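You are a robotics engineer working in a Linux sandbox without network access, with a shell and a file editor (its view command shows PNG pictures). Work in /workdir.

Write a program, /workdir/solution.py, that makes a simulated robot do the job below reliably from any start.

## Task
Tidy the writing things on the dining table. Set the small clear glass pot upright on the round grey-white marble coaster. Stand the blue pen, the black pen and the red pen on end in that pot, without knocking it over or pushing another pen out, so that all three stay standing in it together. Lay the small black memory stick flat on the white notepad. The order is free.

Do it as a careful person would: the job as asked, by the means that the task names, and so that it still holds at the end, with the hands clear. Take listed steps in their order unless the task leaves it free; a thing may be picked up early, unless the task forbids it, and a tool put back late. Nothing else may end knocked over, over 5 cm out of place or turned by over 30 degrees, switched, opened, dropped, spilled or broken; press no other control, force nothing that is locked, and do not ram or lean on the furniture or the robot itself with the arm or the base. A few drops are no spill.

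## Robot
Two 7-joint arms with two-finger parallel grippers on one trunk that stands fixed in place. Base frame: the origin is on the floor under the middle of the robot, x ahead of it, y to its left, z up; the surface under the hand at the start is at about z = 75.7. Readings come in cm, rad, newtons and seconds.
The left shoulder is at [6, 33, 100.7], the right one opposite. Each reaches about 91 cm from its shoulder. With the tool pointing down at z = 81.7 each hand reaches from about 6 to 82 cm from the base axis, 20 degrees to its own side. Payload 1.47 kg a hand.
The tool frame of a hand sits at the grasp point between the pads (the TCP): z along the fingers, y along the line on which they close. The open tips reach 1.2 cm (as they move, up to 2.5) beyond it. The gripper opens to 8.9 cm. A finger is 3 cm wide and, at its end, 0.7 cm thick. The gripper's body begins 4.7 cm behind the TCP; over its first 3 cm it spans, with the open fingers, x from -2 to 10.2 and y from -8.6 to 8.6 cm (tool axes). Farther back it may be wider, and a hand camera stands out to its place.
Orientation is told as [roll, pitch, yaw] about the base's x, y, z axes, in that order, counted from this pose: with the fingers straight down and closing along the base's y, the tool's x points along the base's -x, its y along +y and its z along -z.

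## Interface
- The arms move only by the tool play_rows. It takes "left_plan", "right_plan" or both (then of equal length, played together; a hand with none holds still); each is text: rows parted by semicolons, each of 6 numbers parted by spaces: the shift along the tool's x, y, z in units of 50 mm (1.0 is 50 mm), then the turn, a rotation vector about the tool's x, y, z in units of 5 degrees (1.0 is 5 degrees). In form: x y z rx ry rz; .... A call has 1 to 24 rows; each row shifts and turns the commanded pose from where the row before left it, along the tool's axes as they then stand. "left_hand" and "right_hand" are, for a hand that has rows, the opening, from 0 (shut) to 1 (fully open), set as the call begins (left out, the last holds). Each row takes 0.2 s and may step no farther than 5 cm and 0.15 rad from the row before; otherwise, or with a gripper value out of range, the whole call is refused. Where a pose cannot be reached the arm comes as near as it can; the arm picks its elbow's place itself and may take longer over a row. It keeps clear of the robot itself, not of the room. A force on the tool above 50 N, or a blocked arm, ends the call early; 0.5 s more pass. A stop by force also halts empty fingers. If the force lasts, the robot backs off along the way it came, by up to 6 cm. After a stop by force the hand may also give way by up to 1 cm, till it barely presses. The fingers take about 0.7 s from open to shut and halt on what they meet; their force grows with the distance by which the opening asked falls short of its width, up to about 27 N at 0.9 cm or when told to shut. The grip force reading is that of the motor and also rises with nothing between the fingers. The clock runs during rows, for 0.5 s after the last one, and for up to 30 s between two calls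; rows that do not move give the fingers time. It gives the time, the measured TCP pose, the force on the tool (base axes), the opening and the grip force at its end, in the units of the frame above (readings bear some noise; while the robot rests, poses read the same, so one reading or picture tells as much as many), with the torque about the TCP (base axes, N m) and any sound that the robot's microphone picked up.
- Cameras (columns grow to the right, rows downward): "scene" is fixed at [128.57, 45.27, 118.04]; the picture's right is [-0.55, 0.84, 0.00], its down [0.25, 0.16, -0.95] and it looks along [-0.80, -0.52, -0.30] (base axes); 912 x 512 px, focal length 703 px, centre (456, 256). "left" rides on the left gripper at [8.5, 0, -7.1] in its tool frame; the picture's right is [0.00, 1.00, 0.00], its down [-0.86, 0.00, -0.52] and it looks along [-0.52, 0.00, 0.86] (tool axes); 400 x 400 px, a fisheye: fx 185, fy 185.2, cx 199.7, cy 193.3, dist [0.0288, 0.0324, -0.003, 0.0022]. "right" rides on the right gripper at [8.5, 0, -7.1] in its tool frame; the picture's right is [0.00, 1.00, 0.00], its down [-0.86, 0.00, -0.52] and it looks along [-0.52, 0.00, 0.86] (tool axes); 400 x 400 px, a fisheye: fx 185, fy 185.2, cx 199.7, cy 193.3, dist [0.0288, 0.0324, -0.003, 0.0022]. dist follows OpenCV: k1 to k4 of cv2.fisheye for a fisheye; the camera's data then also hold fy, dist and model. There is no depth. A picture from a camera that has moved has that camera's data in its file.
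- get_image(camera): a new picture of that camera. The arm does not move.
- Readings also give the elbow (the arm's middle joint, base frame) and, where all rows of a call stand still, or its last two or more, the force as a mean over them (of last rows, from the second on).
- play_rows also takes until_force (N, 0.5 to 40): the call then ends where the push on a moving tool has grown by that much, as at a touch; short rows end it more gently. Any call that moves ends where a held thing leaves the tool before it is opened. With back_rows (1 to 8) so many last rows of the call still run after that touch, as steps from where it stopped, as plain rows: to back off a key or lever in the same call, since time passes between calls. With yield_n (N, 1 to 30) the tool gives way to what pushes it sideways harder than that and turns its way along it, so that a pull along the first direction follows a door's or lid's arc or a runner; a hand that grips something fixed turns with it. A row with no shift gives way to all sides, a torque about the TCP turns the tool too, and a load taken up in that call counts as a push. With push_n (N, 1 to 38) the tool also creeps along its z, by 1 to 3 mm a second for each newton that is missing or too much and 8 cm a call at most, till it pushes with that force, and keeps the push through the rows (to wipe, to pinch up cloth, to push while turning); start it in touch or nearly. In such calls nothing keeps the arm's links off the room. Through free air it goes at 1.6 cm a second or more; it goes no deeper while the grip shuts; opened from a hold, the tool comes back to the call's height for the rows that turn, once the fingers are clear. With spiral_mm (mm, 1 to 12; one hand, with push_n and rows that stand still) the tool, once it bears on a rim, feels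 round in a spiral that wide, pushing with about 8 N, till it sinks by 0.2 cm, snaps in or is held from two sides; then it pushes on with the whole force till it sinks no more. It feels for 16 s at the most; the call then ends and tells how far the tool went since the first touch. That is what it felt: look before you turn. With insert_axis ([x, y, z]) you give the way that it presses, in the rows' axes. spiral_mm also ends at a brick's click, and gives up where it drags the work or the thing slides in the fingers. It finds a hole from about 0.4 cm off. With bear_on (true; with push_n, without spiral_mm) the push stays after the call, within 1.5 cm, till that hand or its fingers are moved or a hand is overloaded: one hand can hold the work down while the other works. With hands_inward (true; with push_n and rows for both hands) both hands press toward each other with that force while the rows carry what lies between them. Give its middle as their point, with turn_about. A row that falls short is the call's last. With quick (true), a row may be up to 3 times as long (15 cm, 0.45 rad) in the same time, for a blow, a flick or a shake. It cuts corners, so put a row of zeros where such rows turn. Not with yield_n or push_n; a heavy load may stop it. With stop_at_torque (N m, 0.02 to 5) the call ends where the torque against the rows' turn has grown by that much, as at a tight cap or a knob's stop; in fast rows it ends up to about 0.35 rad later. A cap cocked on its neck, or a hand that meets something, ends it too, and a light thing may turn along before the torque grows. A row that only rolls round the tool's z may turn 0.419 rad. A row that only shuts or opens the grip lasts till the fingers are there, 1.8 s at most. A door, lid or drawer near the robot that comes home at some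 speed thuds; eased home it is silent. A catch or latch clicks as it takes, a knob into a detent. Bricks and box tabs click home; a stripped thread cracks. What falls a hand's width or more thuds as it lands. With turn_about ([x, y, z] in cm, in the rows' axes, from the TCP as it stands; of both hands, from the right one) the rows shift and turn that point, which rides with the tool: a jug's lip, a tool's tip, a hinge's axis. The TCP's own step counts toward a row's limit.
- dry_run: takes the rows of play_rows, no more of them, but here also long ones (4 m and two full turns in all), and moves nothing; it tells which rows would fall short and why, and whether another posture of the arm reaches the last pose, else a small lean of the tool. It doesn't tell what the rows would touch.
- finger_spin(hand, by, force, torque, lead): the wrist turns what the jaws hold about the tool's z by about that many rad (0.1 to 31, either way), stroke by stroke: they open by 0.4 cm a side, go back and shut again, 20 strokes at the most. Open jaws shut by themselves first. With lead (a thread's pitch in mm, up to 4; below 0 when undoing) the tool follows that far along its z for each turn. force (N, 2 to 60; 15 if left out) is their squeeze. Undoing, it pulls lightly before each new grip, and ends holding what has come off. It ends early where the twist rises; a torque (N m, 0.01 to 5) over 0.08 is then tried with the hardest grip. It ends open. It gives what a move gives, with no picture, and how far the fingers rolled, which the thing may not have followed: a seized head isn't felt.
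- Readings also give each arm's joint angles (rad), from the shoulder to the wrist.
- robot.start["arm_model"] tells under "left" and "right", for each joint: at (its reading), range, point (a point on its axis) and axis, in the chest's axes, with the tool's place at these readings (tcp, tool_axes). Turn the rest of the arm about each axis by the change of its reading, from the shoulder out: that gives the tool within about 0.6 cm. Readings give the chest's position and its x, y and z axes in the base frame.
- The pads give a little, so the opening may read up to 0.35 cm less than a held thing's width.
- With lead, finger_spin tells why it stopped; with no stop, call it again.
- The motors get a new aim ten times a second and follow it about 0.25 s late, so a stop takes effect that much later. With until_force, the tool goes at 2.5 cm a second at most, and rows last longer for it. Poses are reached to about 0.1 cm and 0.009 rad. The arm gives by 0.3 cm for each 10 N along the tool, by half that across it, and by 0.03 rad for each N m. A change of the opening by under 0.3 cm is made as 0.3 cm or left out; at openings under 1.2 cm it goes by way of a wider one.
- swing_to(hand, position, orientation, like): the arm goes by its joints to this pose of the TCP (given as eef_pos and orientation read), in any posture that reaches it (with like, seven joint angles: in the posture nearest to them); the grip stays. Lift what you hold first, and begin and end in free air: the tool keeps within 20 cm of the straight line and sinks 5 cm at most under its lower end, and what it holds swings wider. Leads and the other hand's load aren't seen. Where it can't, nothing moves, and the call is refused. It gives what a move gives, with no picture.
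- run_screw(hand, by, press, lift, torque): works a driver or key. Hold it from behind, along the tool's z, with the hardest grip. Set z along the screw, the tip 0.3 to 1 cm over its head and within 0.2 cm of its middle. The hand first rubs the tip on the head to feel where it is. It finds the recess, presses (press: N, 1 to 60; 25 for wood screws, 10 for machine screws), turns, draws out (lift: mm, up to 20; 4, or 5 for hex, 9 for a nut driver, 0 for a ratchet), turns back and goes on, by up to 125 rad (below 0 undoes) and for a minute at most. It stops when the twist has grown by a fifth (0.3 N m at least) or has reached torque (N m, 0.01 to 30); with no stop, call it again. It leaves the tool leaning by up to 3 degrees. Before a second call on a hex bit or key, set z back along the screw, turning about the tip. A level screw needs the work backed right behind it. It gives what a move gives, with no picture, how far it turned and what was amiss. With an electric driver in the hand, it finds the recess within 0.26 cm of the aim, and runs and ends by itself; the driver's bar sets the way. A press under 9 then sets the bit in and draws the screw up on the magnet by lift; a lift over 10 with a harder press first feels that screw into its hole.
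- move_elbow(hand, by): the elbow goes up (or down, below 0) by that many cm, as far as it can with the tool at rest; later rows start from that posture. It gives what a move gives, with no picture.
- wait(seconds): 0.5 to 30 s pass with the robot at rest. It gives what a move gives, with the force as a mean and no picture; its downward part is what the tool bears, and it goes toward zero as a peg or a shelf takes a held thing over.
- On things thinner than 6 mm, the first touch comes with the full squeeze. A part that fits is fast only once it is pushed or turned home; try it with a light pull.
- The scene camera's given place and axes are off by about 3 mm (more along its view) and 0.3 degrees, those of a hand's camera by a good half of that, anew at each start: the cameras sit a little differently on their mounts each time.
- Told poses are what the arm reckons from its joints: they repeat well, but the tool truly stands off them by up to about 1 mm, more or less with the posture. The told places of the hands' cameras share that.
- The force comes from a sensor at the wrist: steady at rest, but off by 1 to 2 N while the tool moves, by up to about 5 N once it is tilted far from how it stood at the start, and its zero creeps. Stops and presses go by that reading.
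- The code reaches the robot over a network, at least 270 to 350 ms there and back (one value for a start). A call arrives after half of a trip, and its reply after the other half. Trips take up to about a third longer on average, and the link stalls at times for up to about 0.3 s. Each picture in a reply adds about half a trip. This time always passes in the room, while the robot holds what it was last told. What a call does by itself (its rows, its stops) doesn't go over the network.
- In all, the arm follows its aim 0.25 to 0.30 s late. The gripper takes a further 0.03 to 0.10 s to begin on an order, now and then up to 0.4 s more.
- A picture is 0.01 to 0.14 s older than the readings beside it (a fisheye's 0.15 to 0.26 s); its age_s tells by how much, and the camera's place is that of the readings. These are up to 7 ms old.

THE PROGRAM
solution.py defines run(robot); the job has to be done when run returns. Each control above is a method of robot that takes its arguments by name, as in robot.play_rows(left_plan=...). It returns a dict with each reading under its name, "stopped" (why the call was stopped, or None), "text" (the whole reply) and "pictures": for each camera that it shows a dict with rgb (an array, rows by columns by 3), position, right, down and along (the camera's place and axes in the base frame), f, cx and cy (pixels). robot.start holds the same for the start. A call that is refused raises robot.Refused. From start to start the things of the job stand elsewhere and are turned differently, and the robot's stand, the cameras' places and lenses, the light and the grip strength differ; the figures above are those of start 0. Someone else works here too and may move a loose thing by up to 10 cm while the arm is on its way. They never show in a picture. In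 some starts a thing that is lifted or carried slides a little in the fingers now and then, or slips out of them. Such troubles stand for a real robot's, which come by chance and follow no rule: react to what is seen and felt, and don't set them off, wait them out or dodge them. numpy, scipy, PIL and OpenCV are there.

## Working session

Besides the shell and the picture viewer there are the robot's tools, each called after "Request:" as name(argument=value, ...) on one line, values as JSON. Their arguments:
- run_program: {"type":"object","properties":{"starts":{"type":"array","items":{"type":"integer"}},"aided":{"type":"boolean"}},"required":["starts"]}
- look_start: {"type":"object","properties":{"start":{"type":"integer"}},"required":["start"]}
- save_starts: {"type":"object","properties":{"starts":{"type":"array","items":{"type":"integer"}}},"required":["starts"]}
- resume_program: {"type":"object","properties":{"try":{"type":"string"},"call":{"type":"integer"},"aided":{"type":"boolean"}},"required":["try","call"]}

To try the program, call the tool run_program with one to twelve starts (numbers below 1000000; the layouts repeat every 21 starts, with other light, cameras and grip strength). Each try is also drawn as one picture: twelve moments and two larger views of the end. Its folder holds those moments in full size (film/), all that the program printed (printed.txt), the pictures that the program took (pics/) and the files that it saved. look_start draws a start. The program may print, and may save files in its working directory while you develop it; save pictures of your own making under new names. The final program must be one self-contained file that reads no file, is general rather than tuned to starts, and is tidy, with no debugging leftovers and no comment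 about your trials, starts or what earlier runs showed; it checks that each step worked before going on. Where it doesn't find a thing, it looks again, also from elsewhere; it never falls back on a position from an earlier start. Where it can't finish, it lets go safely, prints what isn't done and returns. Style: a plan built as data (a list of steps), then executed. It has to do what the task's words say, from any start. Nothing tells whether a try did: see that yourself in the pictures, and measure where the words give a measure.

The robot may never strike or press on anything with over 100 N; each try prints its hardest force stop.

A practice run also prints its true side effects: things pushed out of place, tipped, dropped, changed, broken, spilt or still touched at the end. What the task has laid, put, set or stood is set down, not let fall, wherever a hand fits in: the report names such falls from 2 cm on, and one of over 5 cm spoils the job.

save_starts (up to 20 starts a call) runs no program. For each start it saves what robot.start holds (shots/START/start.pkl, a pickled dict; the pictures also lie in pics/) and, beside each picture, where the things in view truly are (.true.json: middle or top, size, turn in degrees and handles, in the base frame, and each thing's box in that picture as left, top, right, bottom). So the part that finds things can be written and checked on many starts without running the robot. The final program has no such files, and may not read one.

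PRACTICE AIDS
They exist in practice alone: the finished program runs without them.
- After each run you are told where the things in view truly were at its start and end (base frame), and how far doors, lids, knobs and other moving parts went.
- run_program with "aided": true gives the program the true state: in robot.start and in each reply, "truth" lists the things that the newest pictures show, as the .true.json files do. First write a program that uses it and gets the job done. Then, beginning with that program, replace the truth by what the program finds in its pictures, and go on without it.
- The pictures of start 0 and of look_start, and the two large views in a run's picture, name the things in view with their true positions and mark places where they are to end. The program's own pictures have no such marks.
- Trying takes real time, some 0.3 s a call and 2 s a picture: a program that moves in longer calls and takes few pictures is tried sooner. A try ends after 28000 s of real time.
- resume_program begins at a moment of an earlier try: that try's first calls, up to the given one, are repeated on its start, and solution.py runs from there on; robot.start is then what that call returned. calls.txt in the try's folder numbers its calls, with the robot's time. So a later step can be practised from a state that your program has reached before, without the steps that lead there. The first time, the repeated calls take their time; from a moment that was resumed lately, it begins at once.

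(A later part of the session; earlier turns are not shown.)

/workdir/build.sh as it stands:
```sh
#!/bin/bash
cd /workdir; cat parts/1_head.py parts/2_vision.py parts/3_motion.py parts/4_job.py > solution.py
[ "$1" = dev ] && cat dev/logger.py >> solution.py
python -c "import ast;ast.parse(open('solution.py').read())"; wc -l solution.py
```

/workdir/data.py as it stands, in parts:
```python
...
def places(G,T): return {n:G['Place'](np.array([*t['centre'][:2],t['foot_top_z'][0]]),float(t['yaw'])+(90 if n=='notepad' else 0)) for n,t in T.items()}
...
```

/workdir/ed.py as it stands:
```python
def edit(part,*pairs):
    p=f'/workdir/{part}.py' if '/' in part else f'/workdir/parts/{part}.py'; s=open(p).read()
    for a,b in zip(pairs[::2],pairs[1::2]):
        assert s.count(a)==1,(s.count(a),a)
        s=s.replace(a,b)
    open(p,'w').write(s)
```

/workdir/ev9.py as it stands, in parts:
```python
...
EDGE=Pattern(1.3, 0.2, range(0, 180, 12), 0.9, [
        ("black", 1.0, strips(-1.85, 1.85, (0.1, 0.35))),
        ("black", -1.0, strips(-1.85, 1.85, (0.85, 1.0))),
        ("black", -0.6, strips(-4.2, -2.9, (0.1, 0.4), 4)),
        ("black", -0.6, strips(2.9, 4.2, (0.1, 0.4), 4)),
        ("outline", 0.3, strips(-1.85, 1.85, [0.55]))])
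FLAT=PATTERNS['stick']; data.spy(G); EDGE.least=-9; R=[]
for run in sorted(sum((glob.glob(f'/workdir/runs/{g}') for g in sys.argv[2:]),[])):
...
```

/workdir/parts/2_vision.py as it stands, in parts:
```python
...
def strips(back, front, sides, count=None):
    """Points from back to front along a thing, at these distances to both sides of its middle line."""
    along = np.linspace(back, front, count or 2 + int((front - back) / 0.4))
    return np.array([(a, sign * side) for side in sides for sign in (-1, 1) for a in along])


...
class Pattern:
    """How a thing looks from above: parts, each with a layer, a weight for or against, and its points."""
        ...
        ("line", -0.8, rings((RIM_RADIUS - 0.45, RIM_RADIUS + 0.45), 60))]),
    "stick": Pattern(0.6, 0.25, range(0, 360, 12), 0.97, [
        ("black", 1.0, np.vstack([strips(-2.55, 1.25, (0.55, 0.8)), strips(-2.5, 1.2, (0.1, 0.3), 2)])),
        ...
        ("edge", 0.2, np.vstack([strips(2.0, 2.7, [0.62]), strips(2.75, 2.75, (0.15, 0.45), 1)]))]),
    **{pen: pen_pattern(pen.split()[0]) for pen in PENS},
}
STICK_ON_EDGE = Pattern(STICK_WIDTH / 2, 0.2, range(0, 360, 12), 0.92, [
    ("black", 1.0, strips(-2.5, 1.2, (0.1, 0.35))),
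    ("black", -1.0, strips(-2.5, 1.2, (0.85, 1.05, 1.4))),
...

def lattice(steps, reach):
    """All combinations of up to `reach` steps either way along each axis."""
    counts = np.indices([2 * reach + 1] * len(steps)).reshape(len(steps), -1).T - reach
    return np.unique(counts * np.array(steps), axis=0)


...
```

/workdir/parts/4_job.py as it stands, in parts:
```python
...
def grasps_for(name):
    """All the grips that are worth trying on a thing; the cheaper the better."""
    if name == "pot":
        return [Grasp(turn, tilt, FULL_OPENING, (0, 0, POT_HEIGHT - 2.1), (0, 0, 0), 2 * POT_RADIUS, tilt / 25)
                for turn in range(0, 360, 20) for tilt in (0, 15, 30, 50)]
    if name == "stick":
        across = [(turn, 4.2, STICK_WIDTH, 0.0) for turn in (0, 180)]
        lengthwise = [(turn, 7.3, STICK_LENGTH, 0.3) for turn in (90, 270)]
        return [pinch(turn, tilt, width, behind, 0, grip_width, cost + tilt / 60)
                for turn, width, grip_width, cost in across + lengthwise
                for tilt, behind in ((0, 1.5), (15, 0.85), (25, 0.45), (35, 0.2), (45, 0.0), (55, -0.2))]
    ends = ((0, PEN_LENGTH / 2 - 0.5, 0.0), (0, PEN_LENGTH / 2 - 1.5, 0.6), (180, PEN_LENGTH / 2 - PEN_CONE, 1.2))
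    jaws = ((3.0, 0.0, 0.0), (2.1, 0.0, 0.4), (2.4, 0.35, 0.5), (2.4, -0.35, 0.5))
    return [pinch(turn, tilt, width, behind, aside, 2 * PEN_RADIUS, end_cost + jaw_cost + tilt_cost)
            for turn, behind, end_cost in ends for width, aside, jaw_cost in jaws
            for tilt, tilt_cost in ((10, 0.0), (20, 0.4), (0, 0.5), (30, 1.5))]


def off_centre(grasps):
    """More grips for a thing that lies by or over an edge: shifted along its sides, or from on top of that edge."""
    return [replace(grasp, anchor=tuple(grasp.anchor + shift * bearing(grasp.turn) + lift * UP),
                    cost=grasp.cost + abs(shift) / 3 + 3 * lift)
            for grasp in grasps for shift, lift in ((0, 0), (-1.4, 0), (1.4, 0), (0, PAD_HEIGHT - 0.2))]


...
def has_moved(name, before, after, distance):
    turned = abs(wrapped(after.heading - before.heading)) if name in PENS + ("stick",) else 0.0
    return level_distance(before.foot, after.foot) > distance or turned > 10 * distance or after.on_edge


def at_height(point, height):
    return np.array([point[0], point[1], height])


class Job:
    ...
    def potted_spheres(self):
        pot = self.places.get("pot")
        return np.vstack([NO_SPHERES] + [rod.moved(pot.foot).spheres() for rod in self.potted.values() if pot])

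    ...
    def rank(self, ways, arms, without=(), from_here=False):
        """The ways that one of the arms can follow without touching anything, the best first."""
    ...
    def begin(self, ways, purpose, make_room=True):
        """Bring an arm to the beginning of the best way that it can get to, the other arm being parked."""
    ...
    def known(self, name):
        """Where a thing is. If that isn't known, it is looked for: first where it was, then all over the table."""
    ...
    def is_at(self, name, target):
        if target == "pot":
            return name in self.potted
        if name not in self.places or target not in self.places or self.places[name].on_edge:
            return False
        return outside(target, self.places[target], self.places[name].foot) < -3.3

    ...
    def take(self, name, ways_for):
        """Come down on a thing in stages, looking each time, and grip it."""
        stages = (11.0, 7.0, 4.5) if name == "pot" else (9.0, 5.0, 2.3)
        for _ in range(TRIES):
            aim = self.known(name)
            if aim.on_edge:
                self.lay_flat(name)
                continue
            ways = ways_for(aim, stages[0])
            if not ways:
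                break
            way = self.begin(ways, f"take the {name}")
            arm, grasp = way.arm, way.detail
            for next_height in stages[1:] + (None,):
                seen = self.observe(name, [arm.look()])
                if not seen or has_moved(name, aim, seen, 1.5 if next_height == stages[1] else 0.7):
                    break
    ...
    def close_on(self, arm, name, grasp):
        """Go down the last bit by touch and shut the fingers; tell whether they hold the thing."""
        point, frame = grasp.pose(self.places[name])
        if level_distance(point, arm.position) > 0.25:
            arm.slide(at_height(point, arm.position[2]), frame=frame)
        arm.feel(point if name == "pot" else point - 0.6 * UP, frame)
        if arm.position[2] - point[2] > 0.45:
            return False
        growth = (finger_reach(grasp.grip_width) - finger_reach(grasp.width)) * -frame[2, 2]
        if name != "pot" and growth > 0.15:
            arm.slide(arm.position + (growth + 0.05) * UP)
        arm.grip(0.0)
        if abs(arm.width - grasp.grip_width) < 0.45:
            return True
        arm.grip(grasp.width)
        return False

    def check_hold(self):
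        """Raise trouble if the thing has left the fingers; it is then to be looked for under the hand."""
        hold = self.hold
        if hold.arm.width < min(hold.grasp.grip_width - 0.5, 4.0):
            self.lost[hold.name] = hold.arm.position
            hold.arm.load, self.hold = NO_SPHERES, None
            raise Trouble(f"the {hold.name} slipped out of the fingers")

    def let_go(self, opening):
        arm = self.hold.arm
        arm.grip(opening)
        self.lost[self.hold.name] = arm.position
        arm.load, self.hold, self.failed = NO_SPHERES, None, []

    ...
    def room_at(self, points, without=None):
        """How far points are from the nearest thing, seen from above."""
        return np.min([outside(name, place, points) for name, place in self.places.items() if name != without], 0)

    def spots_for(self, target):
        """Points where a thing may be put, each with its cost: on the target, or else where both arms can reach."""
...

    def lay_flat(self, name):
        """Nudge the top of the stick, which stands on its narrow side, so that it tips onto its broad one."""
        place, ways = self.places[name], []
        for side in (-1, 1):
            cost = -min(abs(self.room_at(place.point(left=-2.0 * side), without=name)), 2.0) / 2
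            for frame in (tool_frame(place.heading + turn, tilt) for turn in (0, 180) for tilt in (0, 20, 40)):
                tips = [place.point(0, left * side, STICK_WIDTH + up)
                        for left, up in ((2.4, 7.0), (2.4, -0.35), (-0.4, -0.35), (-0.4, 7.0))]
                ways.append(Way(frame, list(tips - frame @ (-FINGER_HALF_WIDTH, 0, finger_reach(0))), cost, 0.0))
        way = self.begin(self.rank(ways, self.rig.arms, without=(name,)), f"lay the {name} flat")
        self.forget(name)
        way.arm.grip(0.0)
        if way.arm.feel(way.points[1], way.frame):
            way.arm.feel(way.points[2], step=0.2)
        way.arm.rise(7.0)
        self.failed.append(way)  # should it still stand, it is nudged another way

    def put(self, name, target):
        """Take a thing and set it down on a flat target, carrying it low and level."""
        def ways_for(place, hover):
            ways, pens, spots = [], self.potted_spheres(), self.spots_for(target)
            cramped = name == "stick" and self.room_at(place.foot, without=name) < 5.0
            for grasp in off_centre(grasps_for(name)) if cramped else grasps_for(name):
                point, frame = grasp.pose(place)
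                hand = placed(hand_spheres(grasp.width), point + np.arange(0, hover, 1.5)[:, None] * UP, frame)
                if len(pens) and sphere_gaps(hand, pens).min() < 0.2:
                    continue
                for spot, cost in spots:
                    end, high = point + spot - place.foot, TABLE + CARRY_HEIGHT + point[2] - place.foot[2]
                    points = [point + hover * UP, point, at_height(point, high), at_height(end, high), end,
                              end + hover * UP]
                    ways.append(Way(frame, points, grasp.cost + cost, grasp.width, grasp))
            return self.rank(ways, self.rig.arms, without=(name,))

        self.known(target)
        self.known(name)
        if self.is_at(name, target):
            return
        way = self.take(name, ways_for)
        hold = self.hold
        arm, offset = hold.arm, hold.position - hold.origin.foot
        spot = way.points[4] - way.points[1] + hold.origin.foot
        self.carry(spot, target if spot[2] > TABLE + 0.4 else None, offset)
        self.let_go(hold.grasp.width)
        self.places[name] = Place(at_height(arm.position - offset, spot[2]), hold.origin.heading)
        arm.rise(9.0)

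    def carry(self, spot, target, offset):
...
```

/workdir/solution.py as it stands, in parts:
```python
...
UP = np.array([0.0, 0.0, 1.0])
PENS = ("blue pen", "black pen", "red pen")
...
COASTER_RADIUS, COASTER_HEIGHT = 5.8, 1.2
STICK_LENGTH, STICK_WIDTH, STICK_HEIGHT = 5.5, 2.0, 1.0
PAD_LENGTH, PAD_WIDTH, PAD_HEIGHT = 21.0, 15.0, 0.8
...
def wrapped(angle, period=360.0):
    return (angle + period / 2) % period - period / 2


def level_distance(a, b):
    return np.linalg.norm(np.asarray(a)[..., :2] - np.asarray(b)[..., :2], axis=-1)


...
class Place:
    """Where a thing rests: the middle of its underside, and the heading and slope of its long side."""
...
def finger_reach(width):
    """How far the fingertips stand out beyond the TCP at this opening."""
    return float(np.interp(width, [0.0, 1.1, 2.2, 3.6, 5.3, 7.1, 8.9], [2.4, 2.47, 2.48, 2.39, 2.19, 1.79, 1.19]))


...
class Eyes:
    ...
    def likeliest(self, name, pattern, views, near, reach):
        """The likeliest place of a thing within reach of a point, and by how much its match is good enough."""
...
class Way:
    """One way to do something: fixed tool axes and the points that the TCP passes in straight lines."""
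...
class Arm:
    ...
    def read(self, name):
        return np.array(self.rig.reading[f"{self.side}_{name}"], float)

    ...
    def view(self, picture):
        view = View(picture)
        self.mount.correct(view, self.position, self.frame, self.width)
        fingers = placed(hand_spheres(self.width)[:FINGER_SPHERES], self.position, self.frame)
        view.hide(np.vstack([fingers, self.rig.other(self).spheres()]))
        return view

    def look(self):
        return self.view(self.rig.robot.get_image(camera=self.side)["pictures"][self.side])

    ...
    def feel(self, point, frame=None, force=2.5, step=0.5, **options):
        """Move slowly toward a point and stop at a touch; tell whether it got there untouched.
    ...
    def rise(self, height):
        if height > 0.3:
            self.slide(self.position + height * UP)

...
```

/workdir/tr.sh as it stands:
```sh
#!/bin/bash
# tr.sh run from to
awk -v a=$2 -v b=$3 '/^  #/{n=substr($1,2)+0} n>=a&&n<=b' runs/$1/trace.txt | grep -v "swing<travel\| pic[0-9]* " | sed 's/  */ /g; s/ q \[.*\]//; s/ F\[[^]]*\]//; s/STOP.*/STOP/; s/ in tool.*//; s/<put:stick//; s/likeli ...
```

Request:
resume_program(try="025_start0", call=76, aided=true)

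```text
start 0: the program crashed; ended at 176 s after 0 calls; force stops 0; side effects: memory stick was let fall 2 cm into its place; picture: runs/026_start0/film.png
truly, at the start (base frame, cm): yoghurt pot middle [45.4, 27.7, 79.1], turned 9.0 degrees; marble coaster middle [67.8, 2.5, 76.3], turned 70.0 degrees; pen middle [52.9, -36.1, 76.2], turned -63.0 degrees; pen middle [46.9, 3.8, 76.2], turned 30.0 degrees; pen middle [47.3, -10.7, 76.2], turned 98.0 degrees; memory stick middle [81.2, 0.5, 76.2], turned -93.0 degrees; notepad middle [70.8, -32.3, 76.1], turned 180.0 degrees
truly, at the end (base frame, cm): yoghurt pot middle [45.4, 27.7, 79.1], turned 9.0 degrees; marble coaster middle [67.8, 2.5, 76.3], turned 70.0 degrees; pen middle [52.9, -36.1, 76.2], turned -63.0 degrees; pen middle [46.9, 3.8, 76.2], turned 30.0 degrees; pen middle [47.3, -10.7, 76.2], turned 98.0 degrees; memory stick middle [69.0, -18.4, 76.7], turned 167.0 degrees; notepad middle [70.8, -32.3, 76.1], turned 180.0 degrees; lip balm middle [96.0, -22.6, 77.2], turned -93.0 degrees; fruit bowl middle [74.7, 55.6, 94.0], turned -58.0 degrees
cpu 0.502694384
Traceback (most recent call last):
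  File "solution.py", line 1494, in run
    try: real_run(L)
         ~~~~~~~~^^^
  File "solution.py", line 1534, in real_run
    job=Job(robot); attempt(job,job.survey)
                    ~~~~~~~^^^^^^^^^^^^^^^^
  File "solution.py", line 1405, in attempt
    action(*arguments)
    ~~~~~~^^^^^^^^^^^^
  File "solution.py", line 982, in survey
    views = [arm.view(self.rig.reading["pictures"][arm.side]) for arm in self.rig.arms]
                      ~~~~~~~~~~~~~~~~~~~~~~~~~~~~^^^^^^^^^^
KeyError: 'left'
```

```bash
cd /workdir && python - <<'E'
from ed import edit
edit('4_job','[arm.view(self.rig.reading["pictures"][arm.side]) for arm in self.rig.arms]','[arm.look() for arm in self.rig.arms]')
edit('dev/aided_eyes','def likeliest(self, name, views, near, reach):','def likeliest(self, name, pattern, views, near, reach):\n        p,ok=self._likeliest(name,views,near,reach); return p,1 if ok else -1\n    def _likeliest(self, name, views, near, reach):','p,ok=self.likeliest(name,views','p,ok=self._likeliest(name,views')
edit('dev/edge',"[(t['centre'],t['tilt'],t['foot_top_z']) for t in t]","[t['tilt'] for t in t]")
E
./build.sh dev; cat dev/edge.py >> solution.py
```

```text
1515 solution.py
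```

Request:
resume_program(try="025_start0", call=76, aided=true)

```text
start 0: the program ran to its end; ended at 563 s after 180 calls; force stops 0; side effects: none; picture: runs/027_start0/film.png
truly, at the start (base frame, cm): yoghurt pot middle [45.4, 27.7, 79.1], turned 9.0 degrees; marble coaster middle [67.8, 2.5, 76.3], turned 70.0 degrees; pen middle [52.9, -36.1, 76.2], turned -63.0 degrees; pen middle [46.9, 3.8, 76.2], turned 30.0 degrees; pen middle [47.3, -10.7, 76.2], turned 98.0 degrees; memory stick middle [81.2, 0.5, 76.2], turned -93.0 degrees; notepad middle [70.8, -32.3, 76.1], turned 180.0 degrees
truly, at the end (base frame, cm): yoghurt pot middle [45.4, 27.7, 79.1], turned 9.0 degrees; marble coaster middle [67.8, 2.5, 76.3], turned 70.0 degrees; pen middle [52.9, -36.1, 76.2], turned -63.0 degrees; pen middle [46.9, 3.8, 76.2], turned 30.0 degrees; pen middle [47.3, -10.7, 76.2], turned 98.0 degrees; memory stick middle [71.4, -33.2, 77.0], turned 120.0 degrees; notepad middle [71.1, -33.4, 76.1], turned -180.0 degrees; lip balm middle [96.0, -22.6, 77.2], turned -93.0 degrees; fruit bowl middle [74.7, 55.6, 94.0], turned -58.0 degrees; comb middle [88.5, 24.4, 76.0], turned -21.0 degrees
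DROP 37 0.8 24
the stick slipped out of the fingers
could not get hold of the stick
DROP 96 0.0 0
the stick slipped out of the fingers
DROP 116 0.7 20
DROP 157 2.6 0
at target True
cpu 95.292563312
```

Request:
resume_program(try="025_start12", call=88, aided=true)

```text
start 12: the program ran to its end; ended at 690 s after 212 calls; force stops 0; side effects: none; picture: runs/028_start12/film.png
truly, at the start (base frame, cm): yoghurt pot middle [58.4, 20.3, 79.1], turned -160.0 degrees; marble coaster middle [45.9, 11.9, 76.3], turned 2.0 degrees; pen middle [44.6, -6.3, 76.2], turned 55.0 degrees; pen middle [34.2, 21.6, 76.2], turned 97.0 degrees; pen middle [32.9, 7.8, 76.2], turned 90.0 degrees; memory stick middle [74.4, 10.2, 76.2], turned -95.0 degrees; notepad middle [61.3, -18.1, 76.1], turned -65.0 degrees
truly, at the end (base frame, cm): yoghurt pot middle [58.4, 20.3, 79.1], turned -160.0 degrees; marble coaster middle [45.9, 11.9, 76.3], turned 2.0 degrees; pen middle [44.6, -6.3, 76.2], turned 55.0 degrees; pen middle [34.2, 21.6, 76.2], turned 97.0 degrees; pen middle [32.9, 7.8, 76.2], turned 90.0 degrees; memory stick middle [54.4, -8.1, 76.2], turned 32.0 degrees; notepad middle [61.3, -18.2, 76.1], turned -66.0 degrees; lip balm middle [88.4, -13.4, 77.2], turned -95.0 degrees
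could not get hold of the stick
could not get hold of the stick
at target False
cpu 182.080629302
```

Request:
resume_program(try="025_start3", call=71, aided=true)

```text
start 3: the program ran to its end; ended at 520 s after 173 calls; force stops 0; side effects: none; picture: runs/029_start3/film.png
truly, at the start (base frame, cm): yoghurt pot middle [60.9, 22.8, 79.1], turned 62.0 degrees; marble coaster middle [57.4, 7.1, 76.3], turned -64.0 degrees; pen middle [46.8, -16.1, 76.2], turned -165.0 degrees; pen middle [35.2, 11.9, 76.2], turned -53.0 degrees; pen middle [40.0, -6.1, 76.2], turned 146.0 degrees; memory stick middle [73.6, 6.8, 76.2], turned -85.0 degrees; notepad middle [67.6, -26.3, 76.1], turned -139.0 degrees
truly, at the end (base frame, cm): yoghurt pot middle [60.9, 22.8, 79.1], turned 62.0 degrees; marble coaster middle [57.4, 7.1, 76.3], turned -64.0 degrees; pen middle [46.8, -16.1, 76.2], turned -165.0 degrees; pen middle [35.2, 11.9, 76.2], turned -53.0 degrees; pen middle [40.0, -6.1, 76.2], turned 146.0 degrees; memory stick middle [67.7, -26.5, 77.0], turned -135.0 degrees; notepad middle [67.7, -26.3, 76.1], turned -139.0 degrees; lip balm middle [91.5, -14.1, 77.2], turned -85.0 degrees; comb middle [77.6, 31.5, 76.0], turned -13.0 degrees; fruit bowl middle [59.5, 60.5, 94.0], turned -50.0 degrees
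DROP 45 0.2 15
the stick slipped out of the fingers
DROP 70 2.9 0
the stick slipped out of the fingers
DROP 97 -0.2 0
could not get hold of the stick
could not get hold of the stick
DROP 150 0.5 0
at target True
cpu 110.234709443
```

Request:
resume_program(try="024_start630012", call=25, aided=true)

```text
start 630012: the program ran to its end; ended at 313 s after 113 calls; force stops 0; side effects: none; picture: runs/030_start630012/film.png
truly, at the start (base frame, cm): yoghurt pot middle [58.4, 20.3, 79.1], turned -160.0 degrees; marble coaster middle [45.9, 11.9, 76.3], turned 2.0 degrees; pen middle [44.6, -6.3, 76.2], turned 55.0 degrees; pen middle [34.2, 21.6, 76.2], turned 97.0 degrees; pen middle [32.9, 7.8, 76.2], turned 90.0 degrees; memory stick middle [74.4, 10.2, 76.2], turned -95.0 degrees; notepad middle [61.3, -18.1, 76.1], turned -65.0 degrees
truly, at the end (base frame, cm): yoghurt pot middle [58.4, 20.3, 79.1], turned -160.0 degrees; marble coaster middle [45.9, 11.9, 76.3], turned 2.0 degrees; pen middle [44.6, -6.3, 76.2], turned 55.0 degrees; pen middle [34.2, 21.6, 76.2], turned 97.0 degrees; pen middle [32.9, 7.8, 76.2], turned 90.0 degrees; memory stick middle [61.3, -18.3, 77.0], turned -80.0 degrees; notepad middle [61.3, -18.1, 76.1], turned -66.0 degrees; lip balm middle [88.4, -13.4, 77.2], turned -95.0 degrees
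DROP 31 -0.3 18
the stick slipped out of the fingers
DROP 50 1.0 11
the stick slipped out of the fingers
DROP 72 0.7 15
DROP 89 1.7 0
at target True
cpu 56.971236703
```

```bash
cd /workdir && sed -i 's/| cut -c1-130/| grep -v "UNSURE EDGE\\|~ notepad\\|rise<" | sed -E "s,(\\\\[[-0-9.]+)\\, [-0-9.]+\\, [-0-9.]+\\, [-0-9.]+\\\\],\\\\1],; s,slide<,,; s,:stick,,g" | tr -d "[](),"/' tr.sh; ./tr.sh 028_start12 9 32; echo; ./tr.sh 027_start0 37 66;  grep "'notepad" runs/027_start0/trace.txt; echo; ./tr.sh 029_start3 97 114
```

```text
 #13 t217.0 r grip<begin<park<survey 52.01 -32.96 103.65 w8.88
 ~ bowl 82.76 -44.37 75.7 0.0 0.0 0.54 
 ~ coaster 45.83 12.12 75.7 0.0 0.0 0.69 
 ~ pot 58.23 20.36 75.7 0.0 0.0 0.53 
 ~ stick 55.37 -9.75 75.7 257.2 0.0 0.83 UNSURE
 ~ blue pen 44.36 -6.25 75.7 55.1 0.0 1.12 
 ~ black pen 33.89 21.59 75.7 97.4 0.0 0.81 
 ~ red pen 33.02 7.77 75.7 96.0 0.0 0.65 UNSURE
 ~ stick 55.38 -9.85 75.7 254.2 0.0 0.85 UNSURE
 ~ stick 54.88 -9.78 75.7 253.8 0.0 1.07 EDGE
 #17 t247.4 r grip<lay_flat<take 56.81 -11.94 87.07 w0.0
 #18 t251.3 r feel<lay_flat<take 56.76 -11.98 79.74 w0.0
 #19 t255.1 r feel<lay_flat<take 54.08 -11.02 79.76 w0.0
 * stick 54.1 -8.0 76.7 58.0 90 75.7 77.7
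 #22 t260.2 r grip<begin<look_down_on<known<take 51.51 -3.93 92.99 w8.88
 ~ stick 54.51 -8.28 75.7 60.6 0.0 0.93 UNSURE
 ~ stick 54.19 -8.05 75.7 57.8 0.0 1.09 EDGE
 #25 t266.5 r grip<lay_flat<take 55.39 -10.57 87.08 w0.0
 #26 t270.4 r feel<lay_flat<take 55.41 -10.59 79.73 w0.0
 #27 t274.0 r feel<lay_flat<take 53.05 -9.1 79.76 w0.0
 * stick 52.8 -7.2 76.7 58.0 90 75.7 77.7
 #30 t279.3 r grip<begin<look_down_on<known<take 50.76 -2.11 93.03 w8.88
 ~ stick 53.22 -7.55 75.7 61.8 0.0 0.91 UNSURE
 ~ stick 52.17 -8.38 75.7 237.8 0.0 1.04 EDGE

 #37 t267.1 r grip<_c 63.14 -21.03 89.32 w0.0
DROP 37 0.8 24
the stick slipped out of the fingers
 #40 t271.6 r grip<begin<look_down_on<inspect 67.34 -26.14 90.0 w8.88
 ~ stick 62.97 -21.25 75.7 209.8 0.0 1.06 
 ~ stick 62.8 -21.13 75.7 196.0 0.0 0.9 UNSURE
 ~ stick 62.96 -21.58 75.7 209.8 0.0 0.98 EDGE
 #45 t283.5 r grip<lay_flat<take 65.46 -22.94 87.12 w0.0
 #46 t287.4 r feel<lay_flat<take 65.45 -22.95 79.74 w0.0
 #47 t291.3 r feel<lay_flat<take 64.05 -20.41 79.81 w0.0
 * stick 62.6 -20.6 76.2 -152.0 0 75.7 76.7
 #50 t296.7 r grip<begin<look_down_on<known<take 57.04 -25.02 93.03 w8.88
 ~ stick 62.66 -20.6 75.7 208.0 0.0 1.25 
 ~ stick 62.53 -20.5 75.7 209.2 0.0 1.07 
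 #54 t309.2 r feel<take 63.26 -21.94 82.87 w7.28
 ~ stick 62.73 -20.42 75.7 213.6 0.0 1.05 
 #56 t312.8 r feel<take 63.66 -21.72 80.24 w7.28
 ~ stick 62.59 -20.34 75.7 209.0 0.0 1.02 
 #58 t315.2 r close_on<take 63.34 -21.7 80.3 w7.28
 #59 t317.5 r feel<close_on<take 63.33 -21.69 77.94 w7.28 STOP
 #60 t318.7 r close_on<take 63.33 -21.69 78.35 w7.28
 #61 t320.8 r grip<close_on<take 63.38 -21.64 78.53 w4.2
 * stick 62.1 -20.8 76.2 -155.0 0 75.7 76.7
 #62 t322.4 r grip<close_on<take 63.29 -21.67 78.32 w7.28
 ~ stick 62.17 -20.59 75.7 205.8 0.0 1.25 
 #66 t331.8 r feel<take 62.77 -21.71 82.94 w7.28
        * ('notepad', 0) [70.9, -33.4, 76.1] -179.0 0 [75.7, 76.5] 

 #97 t368.4 r grip<_c 60.54 -18.98 89.22 w0.0
DROP 97 -0.2 0
the stick slipped out of the fingers
 #100 t372.8 r grip<begin<look_down_on<inspect 64.22 -20.35 89.96 w8.88
 ~ stick 60.51 -18.77 76.5 187.4 0.0 1.21 
 ~ stick 60.52 -18.85 76.5 186.8 0.0 1.22 
 #104 t383.5 r feel<take 60.5 -18.84 83.8 w4.16
 ~ stick 61.68 -18.68 76.5 7.4 0.0 1.2 
 ~ stick 60.48 -18.8 76.5 188.0 0.0 1.2 
 ~ stick 61.74 -18.67 76.5 8.6 0.0 1.2 
 ~ stick 60.49 -18.79 76.5 186.8 0.0 1.2 
 ~ stick 61.7 -18.67 76.5 8.0 0.0 1.21 
could not get hold of the stick
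```

```bash
cd /workdir && python - <<'E'
from ed import edit
s=open('parts/2_vision.py').read()
old=s[s.index('    "stick": Pattern('):s.index('    **{pen: pen_pattern')]
edit('2_vision',old,'''    "stick": Pattern(0.6, 0.25, range(0, 360, 12), 0.97, [  # from the middle of its body, as its plug may not show
        ("black", 1.0, np.vstack([strips(-1.9, 1.9, (0.55, 0.8)), strips(-1.85, 1.85, (0.1, 0.3), 2)])),
        ("black", -0.8, strips(-2.1, 2.1, (1.3, 1.6, 1.9))),
        ("black", -0.3, strips(-3.05, -2.4, (0.2, 0.6), 3)),
        ("black", -0.3, np.vstack([strips(3.7, 4.35, (0.2, 0.6), 3), strips(2.45, 3.25, [0.95])])),
        ("grey", 0.1, strips(2.45, 3.15, (0.1, 0.35))),
        ("edge", 0.2, np.vstack([strips(-1.95, 1.95, [1.0]), strips(-2.1, 2.1, (0.2, 0.5, 0.8), 2)])),
        ("edge", 0.2, np.vstack([strips(2.65, 3.35, [0.62]), strips(3.4, 3.4, (0.15, 0.45), 1)]))]),
''',
s[s.index('    ("black", 1.0, strips(-2.5, 1.2, (0.1, 0.35)))'):s.index('\n\ndef lattice')],'''    ("black", 1.0, strips(-1.85, 1.85, (0.1, 0.35))),
    ("black", -1.0, strips(-1.85, 1.85, (0.85, 1.05, 1.4))),
    ("black", -0.7, strips(-4.55, -2.95, (0.1, 0.4), 4)),
    ("black", -0.5, strips(3.25, 4.85, (0.1, 0.4), 4)),
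    ("edge", 0.3, strips(-1.85, 1.85, [0.55]))])
''')
edit('1_head','STICK_LENGTH, STICK_WIDTH, STICK_HEIGHT = 5.5, 2.0, 1.0','STICK_LENGTH, STICK_WIDTH, STICK_HEIGHT, STICK_PLUG = 5.5, 2.0, 1.0, 1.3')
s=open('parts/4_job.py').read()
edit('4_job',s[s.index('    def lay_flat'):s.index('    def put(self')],'',
'''            if aim.on_edge:
                self.lay_flat(name)
                continue
''','',
'(turn, 7.3, STICK_LENGTH, 0.3)','(turn, 8.2, STICK_LENGTH, 0.3)',
'''    turned = abs(wrapped(after.heading - before.heading)) if name in PENS + ("stick",) else 0.0
    return level_distance(before.foot, after.foot) > distance or turned > 10 * distance or after.on_edge''',
'''    turned = abs(wrapped(after.heading - before.heading, 360 if name in PENS else 180))
    return level_distance(before.foot, after.foot) > distance or turned > 10 * distance''',
'''        if abs(arm.width - grasp.grip_width) < 0.45:
''','''        plug = STICK_PLUG if grasp.grip_width == STICK_LENGTH else 0.0  # a fingertip may pass over the stick's plug
        if -0.45 - plug < arm.width - grasp.grip_width < 0.45:
''',
'min(hold.grasp.grip_width - 0.5, 4.0)','min(hold.grasp.grip_width - 0.5, 3.7)',
'''            ways, pens, spots = [], self.potted_spheres(), self.spots_for(target)
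            cramped = name == "stick" and self.room_at(place.foot, without=name) < 5.0
            for grasp in off_centre(grasps_for(name)) if cramped else grasps_for(name):
''','''            ways, pens, spots = [], self.potted_spheres(), self.spots_for(target)
            grasps = [grasp for grasp in grasps_for(name) if not on_edge or grasp.grip_width == STICK_LENGTH]
            if name == "stick" and self.room_at(place.foot, without=name) < 5.5:
                grasps = off_centre(grasps)
            for grasp in grasps:
''',
'''        self.known(name)
        if self.is_at(name, target):''','''        on_edge = self.known(name).on_edge
        if self.is_at(name, target):''',
'''        self.let_go(hold.grasp.width)
        self.places[name] = Place(at_height(arm.position - offset, spot[2]), hold.origin.heading)
        arm.rise(9.0)
''','''        foot = at_height(arm.position - offset, spot[2])
        if on_edge:
            self.roll_over(foot)
        self.let_go(hold.grasp.width)
        self.places[name] = Place(foot, hold.origin.heading)
        arm.rise(9.0)

    def roll_over(self, foot):
        """Roll the stick, held by its ends, off its narrow side, and rest it at this point again."""
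        arm = self.hold.arm
        frames = arm.frame @ Rotation.from_euler("y", [[-50], [50]], degrees=True).as_matrix()
        ways = [Way(frame, [foot + up * UP - finger_reach(arm.width) * frame[:, 2] for up in (9.0, 1.2)], frame[2, 2])
                for frame in frames]
        arm.rise(9.0)
        way = self.begin(self.rank(ways, [arm]), "lay the stick flat")
        arm.feel(way.points[1] - 2.0 * UP)
''')
E
./build.sh dev; cat dev/edge.py >> solution.py; grep -h "likeliest bowl" runs/01[34]*/trace.txt | awk '{print $4,$5,$NF}' | tr -d '([,]' | awk '{printf "%.0f,%.0f,%s ",$1,$2,$3}'
```

```text
1511 solution.py
59,64,0.92 58,64,0.91 70,59,0.77 69,57,0.83 57,63,0.92 57,63,0.89 57,65,0.89 56,66,0.91 67,47,0.8 69,51,0.82 66,62,0.81 67,60,0.8 68,54,0.92 68,53,0.91 63,56,0.82 65,59,0.85 64,59,0.8 64,59,0.82 68,52,0.92 66,50,0.93 66,53,0.78 66,53,0.86 66,49,0.88 67,49,0.86 59,64,0.92 58,63,0.9 68,54,0.92 68,53,0.91 58,58,0.94 58,58,0.92 59,58,0.99 59,56,0.95 69,49,0.76 73,53,0.79 58,61,0.86 58,61,0.87 59,64,0.85 58,62,0.87 60,60,0.83 60,60,0.85 79,58,0.75 73,56,0.71 68,56,0.8 69,56,0.86 59,66,0.8 58,65,0.84 57,65,0.87 56,66,0.86 
```

Request:
resume_program(try="025_start12", call=88, aided=true)

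```text
start 12: the program ran to its end; ended at 402 s after 103 calls; force stops 0; side effects: none; picture: runs/031_start12/film.png
truly, at the start (base frame, cm): yoghurt pot middle [58.4, 20.3, 79.1], turned -160.0 degrees; marble coaster middle [45.9, 11.9, 76.3], turned 2.0 degrees; pen middle [44.6, -6.3, 76.2], turned 55.0 degrees; pen middle [34.2, 21.6, 76.2], turned 97.0 degrees; pen middle [32.9, 7.8, 76.2], turned 90.0 degrees; memory stick middle [74.4, 10.2, 76.2], turned -95.0 degrees; notepad middle [61.3, -18.1, 76.1], turned -65.0 degrees
truly, at the end (base frame, cm): yoghurt pot middle [58.4, 20.3, 79.1], turned -160.0 degrees; marble coaster middle [45.9, 11.9, 76.3], turned 2.0 degrees; pen middle [44.6, -6.3, 76.2], turned 55.0 degrees; pen middle [34.2, 21.6, 76.2], turned 97.0 degrees; pen middle [32.9, 7.8, 76.2], turned 90.0 degrees; memory stick middle [62.1, -18.5, 77.0], turned -21.0 degrees; notepad middle [61.4, -18.3, 76.1], turned -66.0 degrees; lip balm middle [88.4, -13.4, 77.2], turned -95.0 degrees; comb middle [82.4, 33.9, 76.0], turned -23.0 degrees; fruit bowl middle [69.6, 65.5, 94.0], turned -60.0 degrees
DROP 29 1.4 16
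the stick slipped out of the fingers
DROP 47 1.3 180
the stick slipped out of the fingers
DROP 64 0.8 180
DROP 82 2.3 180
at target True
cpu 54.266010938
```

Request:
resume_program(try="025_start0", call=76, aided=true)

```text
start 0: the program ran to its end; ended at 424 s after 125 calls; force stops 0; side effects: none; picture: runs/032_start0/film.png
truly, at the start (base frame, cm): yoghurt pot middle [45.4, 27.7, 79.1], turned 9.0 degrees; marble coaster middle [67.8, 2.5, 76.3], turned 70.0 degrees; pen middle [52.9, -36.1, 76.2], turned -63.0 degrees; pen middle [46.9, 3.8, 76.2], turned 30.0 degrees; pen middle [47.3, -10.7, 76.2], turned 98.0 degrees; memory stick middle [81.2, 0.5, 76.2], turned -93.0 degrees; notepad middle [70.8, -32.3, 76.1], turned 180.0 degrees
truly, at the end (base frame, cm): yoghurt pot middle [45.4, 27.7, 79.1], turned 9.0 degrees; marble coaster middle [67.8, 2.5, 76.3], turned 70.0 degrees; pen middle [52.9, -36.1, 76.2], turned -63.0 degrees; pen middle [46.9, 3.8, 76.2], turned 30.0 degrees; pen middle [47.3, -10.7, 76.2], turned 98.0 degrees; memory stick middle [70.1, -32.3, 77.0], turned -176.0 degrees; notepad middle [70.8, -32.3, 76.1], turned 180.0 degrees; lip balm middle [96.0, -22.6, 77.2], turned -93.0 degrees; fruit bowl middle [74.7, 55.6, 94.0], turned -58.0 degrees; comb middle [88.5, 24.4, 76.0], turned -21.0 degrees
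DROP 50 0.9 180
the stick slipped out of the fingers
DROP 68 2.0 0
the stick slipped out of the fingers
DROP 85 2.8 0
DROP 102 2.8 0
at target True
cpu 51.915151752
```

Request:
resume_program(try="025_start3", call=71, aided=true)

```text
start 3: the program ran to its end; ended at 558 s after 175 calls; force stops 0; side effects: none; picture: runs/033_start3/film.png
truly, at the start (base frame, cm): yoghurt pot middle [60.9, 22.8, 79.1], turned 62.0 degrees; marble coaster middle [57.4, 7.1, 76.3], turned -64.0 degrees; pen middle [46.8, -16.1, 76.2], turned -165.0 degrees; pen middle [35.2, 11.9, 76.2], turned -53.0 degrees; pen middle [40.0, -6.1, 76.2], turned 146.0 degrees; memory stick middle [73.6, 6.8, 76.2], turned -85.0 degrees; notepad middle [67.6, -26.3, 76.1], turned -139.0 degrees
truly, at the end (base frame, cm): yoghurt pot middle [60.9, 22.8, 79.1], turned 62.0 degrees; marble coaster middle [57.4, 7.1, 76.3], turned -64.0 degrees; pen middle [46.8, -16.1, 76.2], turned -165.0 degrees; pen middle [35.2, 11.9, 76.2], turned -53.0 degrees; pen middle [40.0, -6.1, 76.2], turned 146.0 degrees; memory stick middle [67.5, -27.3, 77.0], turned -143.0 degrees; notepad middle [68.0, -26.9, 76.1], turned -136.0 degrees; comb middle [77.6, 31.5, 76.0], turned -13.0 degrees; fruit bowl middle [59.5, 60.5, 94.0], turned -50.0 degrees; lip balm middle [91.5, -14.1, 77.2], turned -85.0 degrees
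DROP 29 0.1 90
the stick slipped out of the fingers
could not get hold of the stick
DROP 95 1.8 180
the stick slipped out of the fingers
DROP 127 1.6 180
DROP 153 1.8 180
at target True
cpu 92.516753939
```

```bash
cd /workdir; ./tr.sh 033_start3 29 66 | cut -c1-90; echo; for r in 031_start12 032_start0 033_start3; do grep -A2 "roll_over" runs/$r/trace.txt | cut -c1-120 | head -14; done
```

```text
 #29 t232.9 r grip<_c 63.66 -14.36 89.28 w0.0
DROP 29 0.1 90
the stick slipped out of the fingers
 #32 t237.1 r grip<begin<look_down_on<inspect 64.24 -20.53 90.0 w8.88
 ~ stick 64.28 -15.66 76.5 194.2 0.0 1.16 
 ~ stick 64.21 -15.7 76.5 197.6 0.0 0.94 EDGE
 ~ stick 64.33 -16.17 76.5 197.2 0.0 0.94 UNSURE
 ~ stick 63.81 -15.94 76.5 17.2 0.0 1.05 EDGE
 #36 t251.5 r feel<take 63.84 -15.89 84.7 w4.2
 #37 t253.7 r feel<take 63.79 -16.01 83.75 w4.2
 ~ stick 65.04 -15.93 76.5 197.2 0.0 0.92 UNSURE
 ~ stick 64.83 -15.6 76.5 200.6 0.0 1.12 EDGE
 ~ stick 64.29 -16.24 76.5 197.8 0.0 0.96 UNSURE
 ~ stick 63.75 -15.95 76.5 18.4 0.0 1.04 EDGE
 #42 t270.9 r feel<take 64.14 -15.87 84.92 w4.2
 #43 t273.4 r feel<take 63.88 -15.9 83.99 w4.2
 ~ stick 65.05 -16.07 76.5 197.8 0.0 0.87 UNSURE
 ~ stick 64.59 -15.74 76.5 199.4 0.0 1.12 EDGE
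 ~ stick 64.28 -16.25 76.5 197.6 0.0 0.96 UNSURE
 ~ stick 63.84 -15.94 76.5 18.2 0.0 0.99 EDGE
 #48 t290.8 r feel<take 64.0 -15.9 84.71 w4.2
 #49 t293.2 r feel<take 63.73 -15.93 83.68 w4.2
 ~ stick 65.02 -16.08 76.5 197.6 0.0 0.89 UNSURE
 ~ stick 64.78 -15.71 76.5 200.0 0.0 1.13 EDGE
 ~ stick 64.3 -16.17 76.5 197.2 0.0 0.97 UNSURE
 ~ stick 63.8 -15.88 76.5 17.8 0.0 0.94 EDGE
 #54 t310.5 r feel<take 64.01 -15.78 84.68 w4.2
 #55 t312.9 r feel<take 63.81 -15.82 83.64 w4.2
 ~ stick 65.03 -16.08 76.5 199.4 0.0 0.87 UNSURE
 ~ stick 64.81 -15.66 76.5 199.4 0.0 1.13 EDGE
 ~ stick 64.33 -16.19 76.5 197.0 0.0 1.0 
 ~ stick 63.79 -15.93 76.5 17.8 0.0 0.99 EDGE
 #60 t329.5 r feel<take 64.08 -15.88 84.65 w4.2
 #61 t332.0 r feel<take 63.88 -15.9 83.64 w4.2
 ~ stick 65.02 -16.07 76.5 199.4 0.0 0.9 UNSURE
 ~ stick 64.81 -15.67 76.5 199.4 0.0 1.15 EDGE
could not get hold of the stick
 #66 t339.5 r grip<begin<look_down_on<inspect 67.6 -33.15 89.99 w8.88
```

```bash
cd /workdir; ls; ls parts dev; ls runs | tail -20; wc -l parts/*; cat build.sh; cat tr.sh
```

```text
build.sh
col.py
crop.py
cv.py
data.py
dbg.py
dev
ed.py
ev1.py
ev2.py
ev3.py
ev4.py
ev5.py
ev6.py
ev7.py
ev8.py
ev9.py
ev9s.py
farstick.py
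ins.py
lay.py
lay2.py
mock.py
mockall.sh
mont.py
mont2.py
nearpot.py
opt.py
ov.py
ov2.py
parts
parts_013
pics
pl.py
por.py
potted.pkl
prt.py
runs
shots
showlog.py
solution.py
start0
t1.py
t2.py
t3.py
t4.py
tr.sh
v
dev:
aided_eyes.py
base.py
drop.py
e1.py
e2.py
e3.py
e4.py
edge.py
fan.py
kin.py
lib1.py
logger.py
parts_v1
rare.py
solution_v1.py
solution_v2.py

parts:
1_head.py
2_vision.py
3_motion.py
4_job.py
023_start630014
023_start630015
023_start630016
023_start630017
024_start42017
024_start630012
025_start0
025_start12
025_start17
025_start20
025_start3
025_start7
026_start0
027_start0
028_start12
029_start3
030_start630012
031_start12
032_start0
033_start3
   98 parts/1_head.py
  376 parts/2_vision.py
  319 parts/3_motion.py
  648 parts/4_job.py
 1441 total
#!/bin/bash
cd /workdir; cat parts/1_head.py parts/2_vision.py parts/3_motion.py parts/4_job.py > solution.py
[ "$1" = dev ] && cat dev/logger.py >> solution.py
python -c "import ast;ast.parse(open('solution.py').read())"; wc -l solution.py
#!/bin/bash
# tr.sh run from to
awk -v a=$2 -v b=$3 '/^  #/{n=substr($1,2)+0} n>=a&&n<=b' runs/$1/trace.txt | grep -v "swing<travel\| pic[0-9]* " | sed 's/  */ /g; s/ q \[.*\]//; s/ F\[[^]]*\]//; s/STOP.*/STOP/; s/ in tool.*//; s/<put:stick//; s/likeliest //; s/(.memory stick., 0)/stick/' | grep -v "UNSURE EDGE\|~ notepad\|rise<" | sed -E "s,(\\[[-0-9.]+)\, [-0-9.]+\, [-0-9.]+\, [-0-9.]+\\],\\1],; s,slide<,,; s,:stick,,g" | tr -d "[](),"
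```

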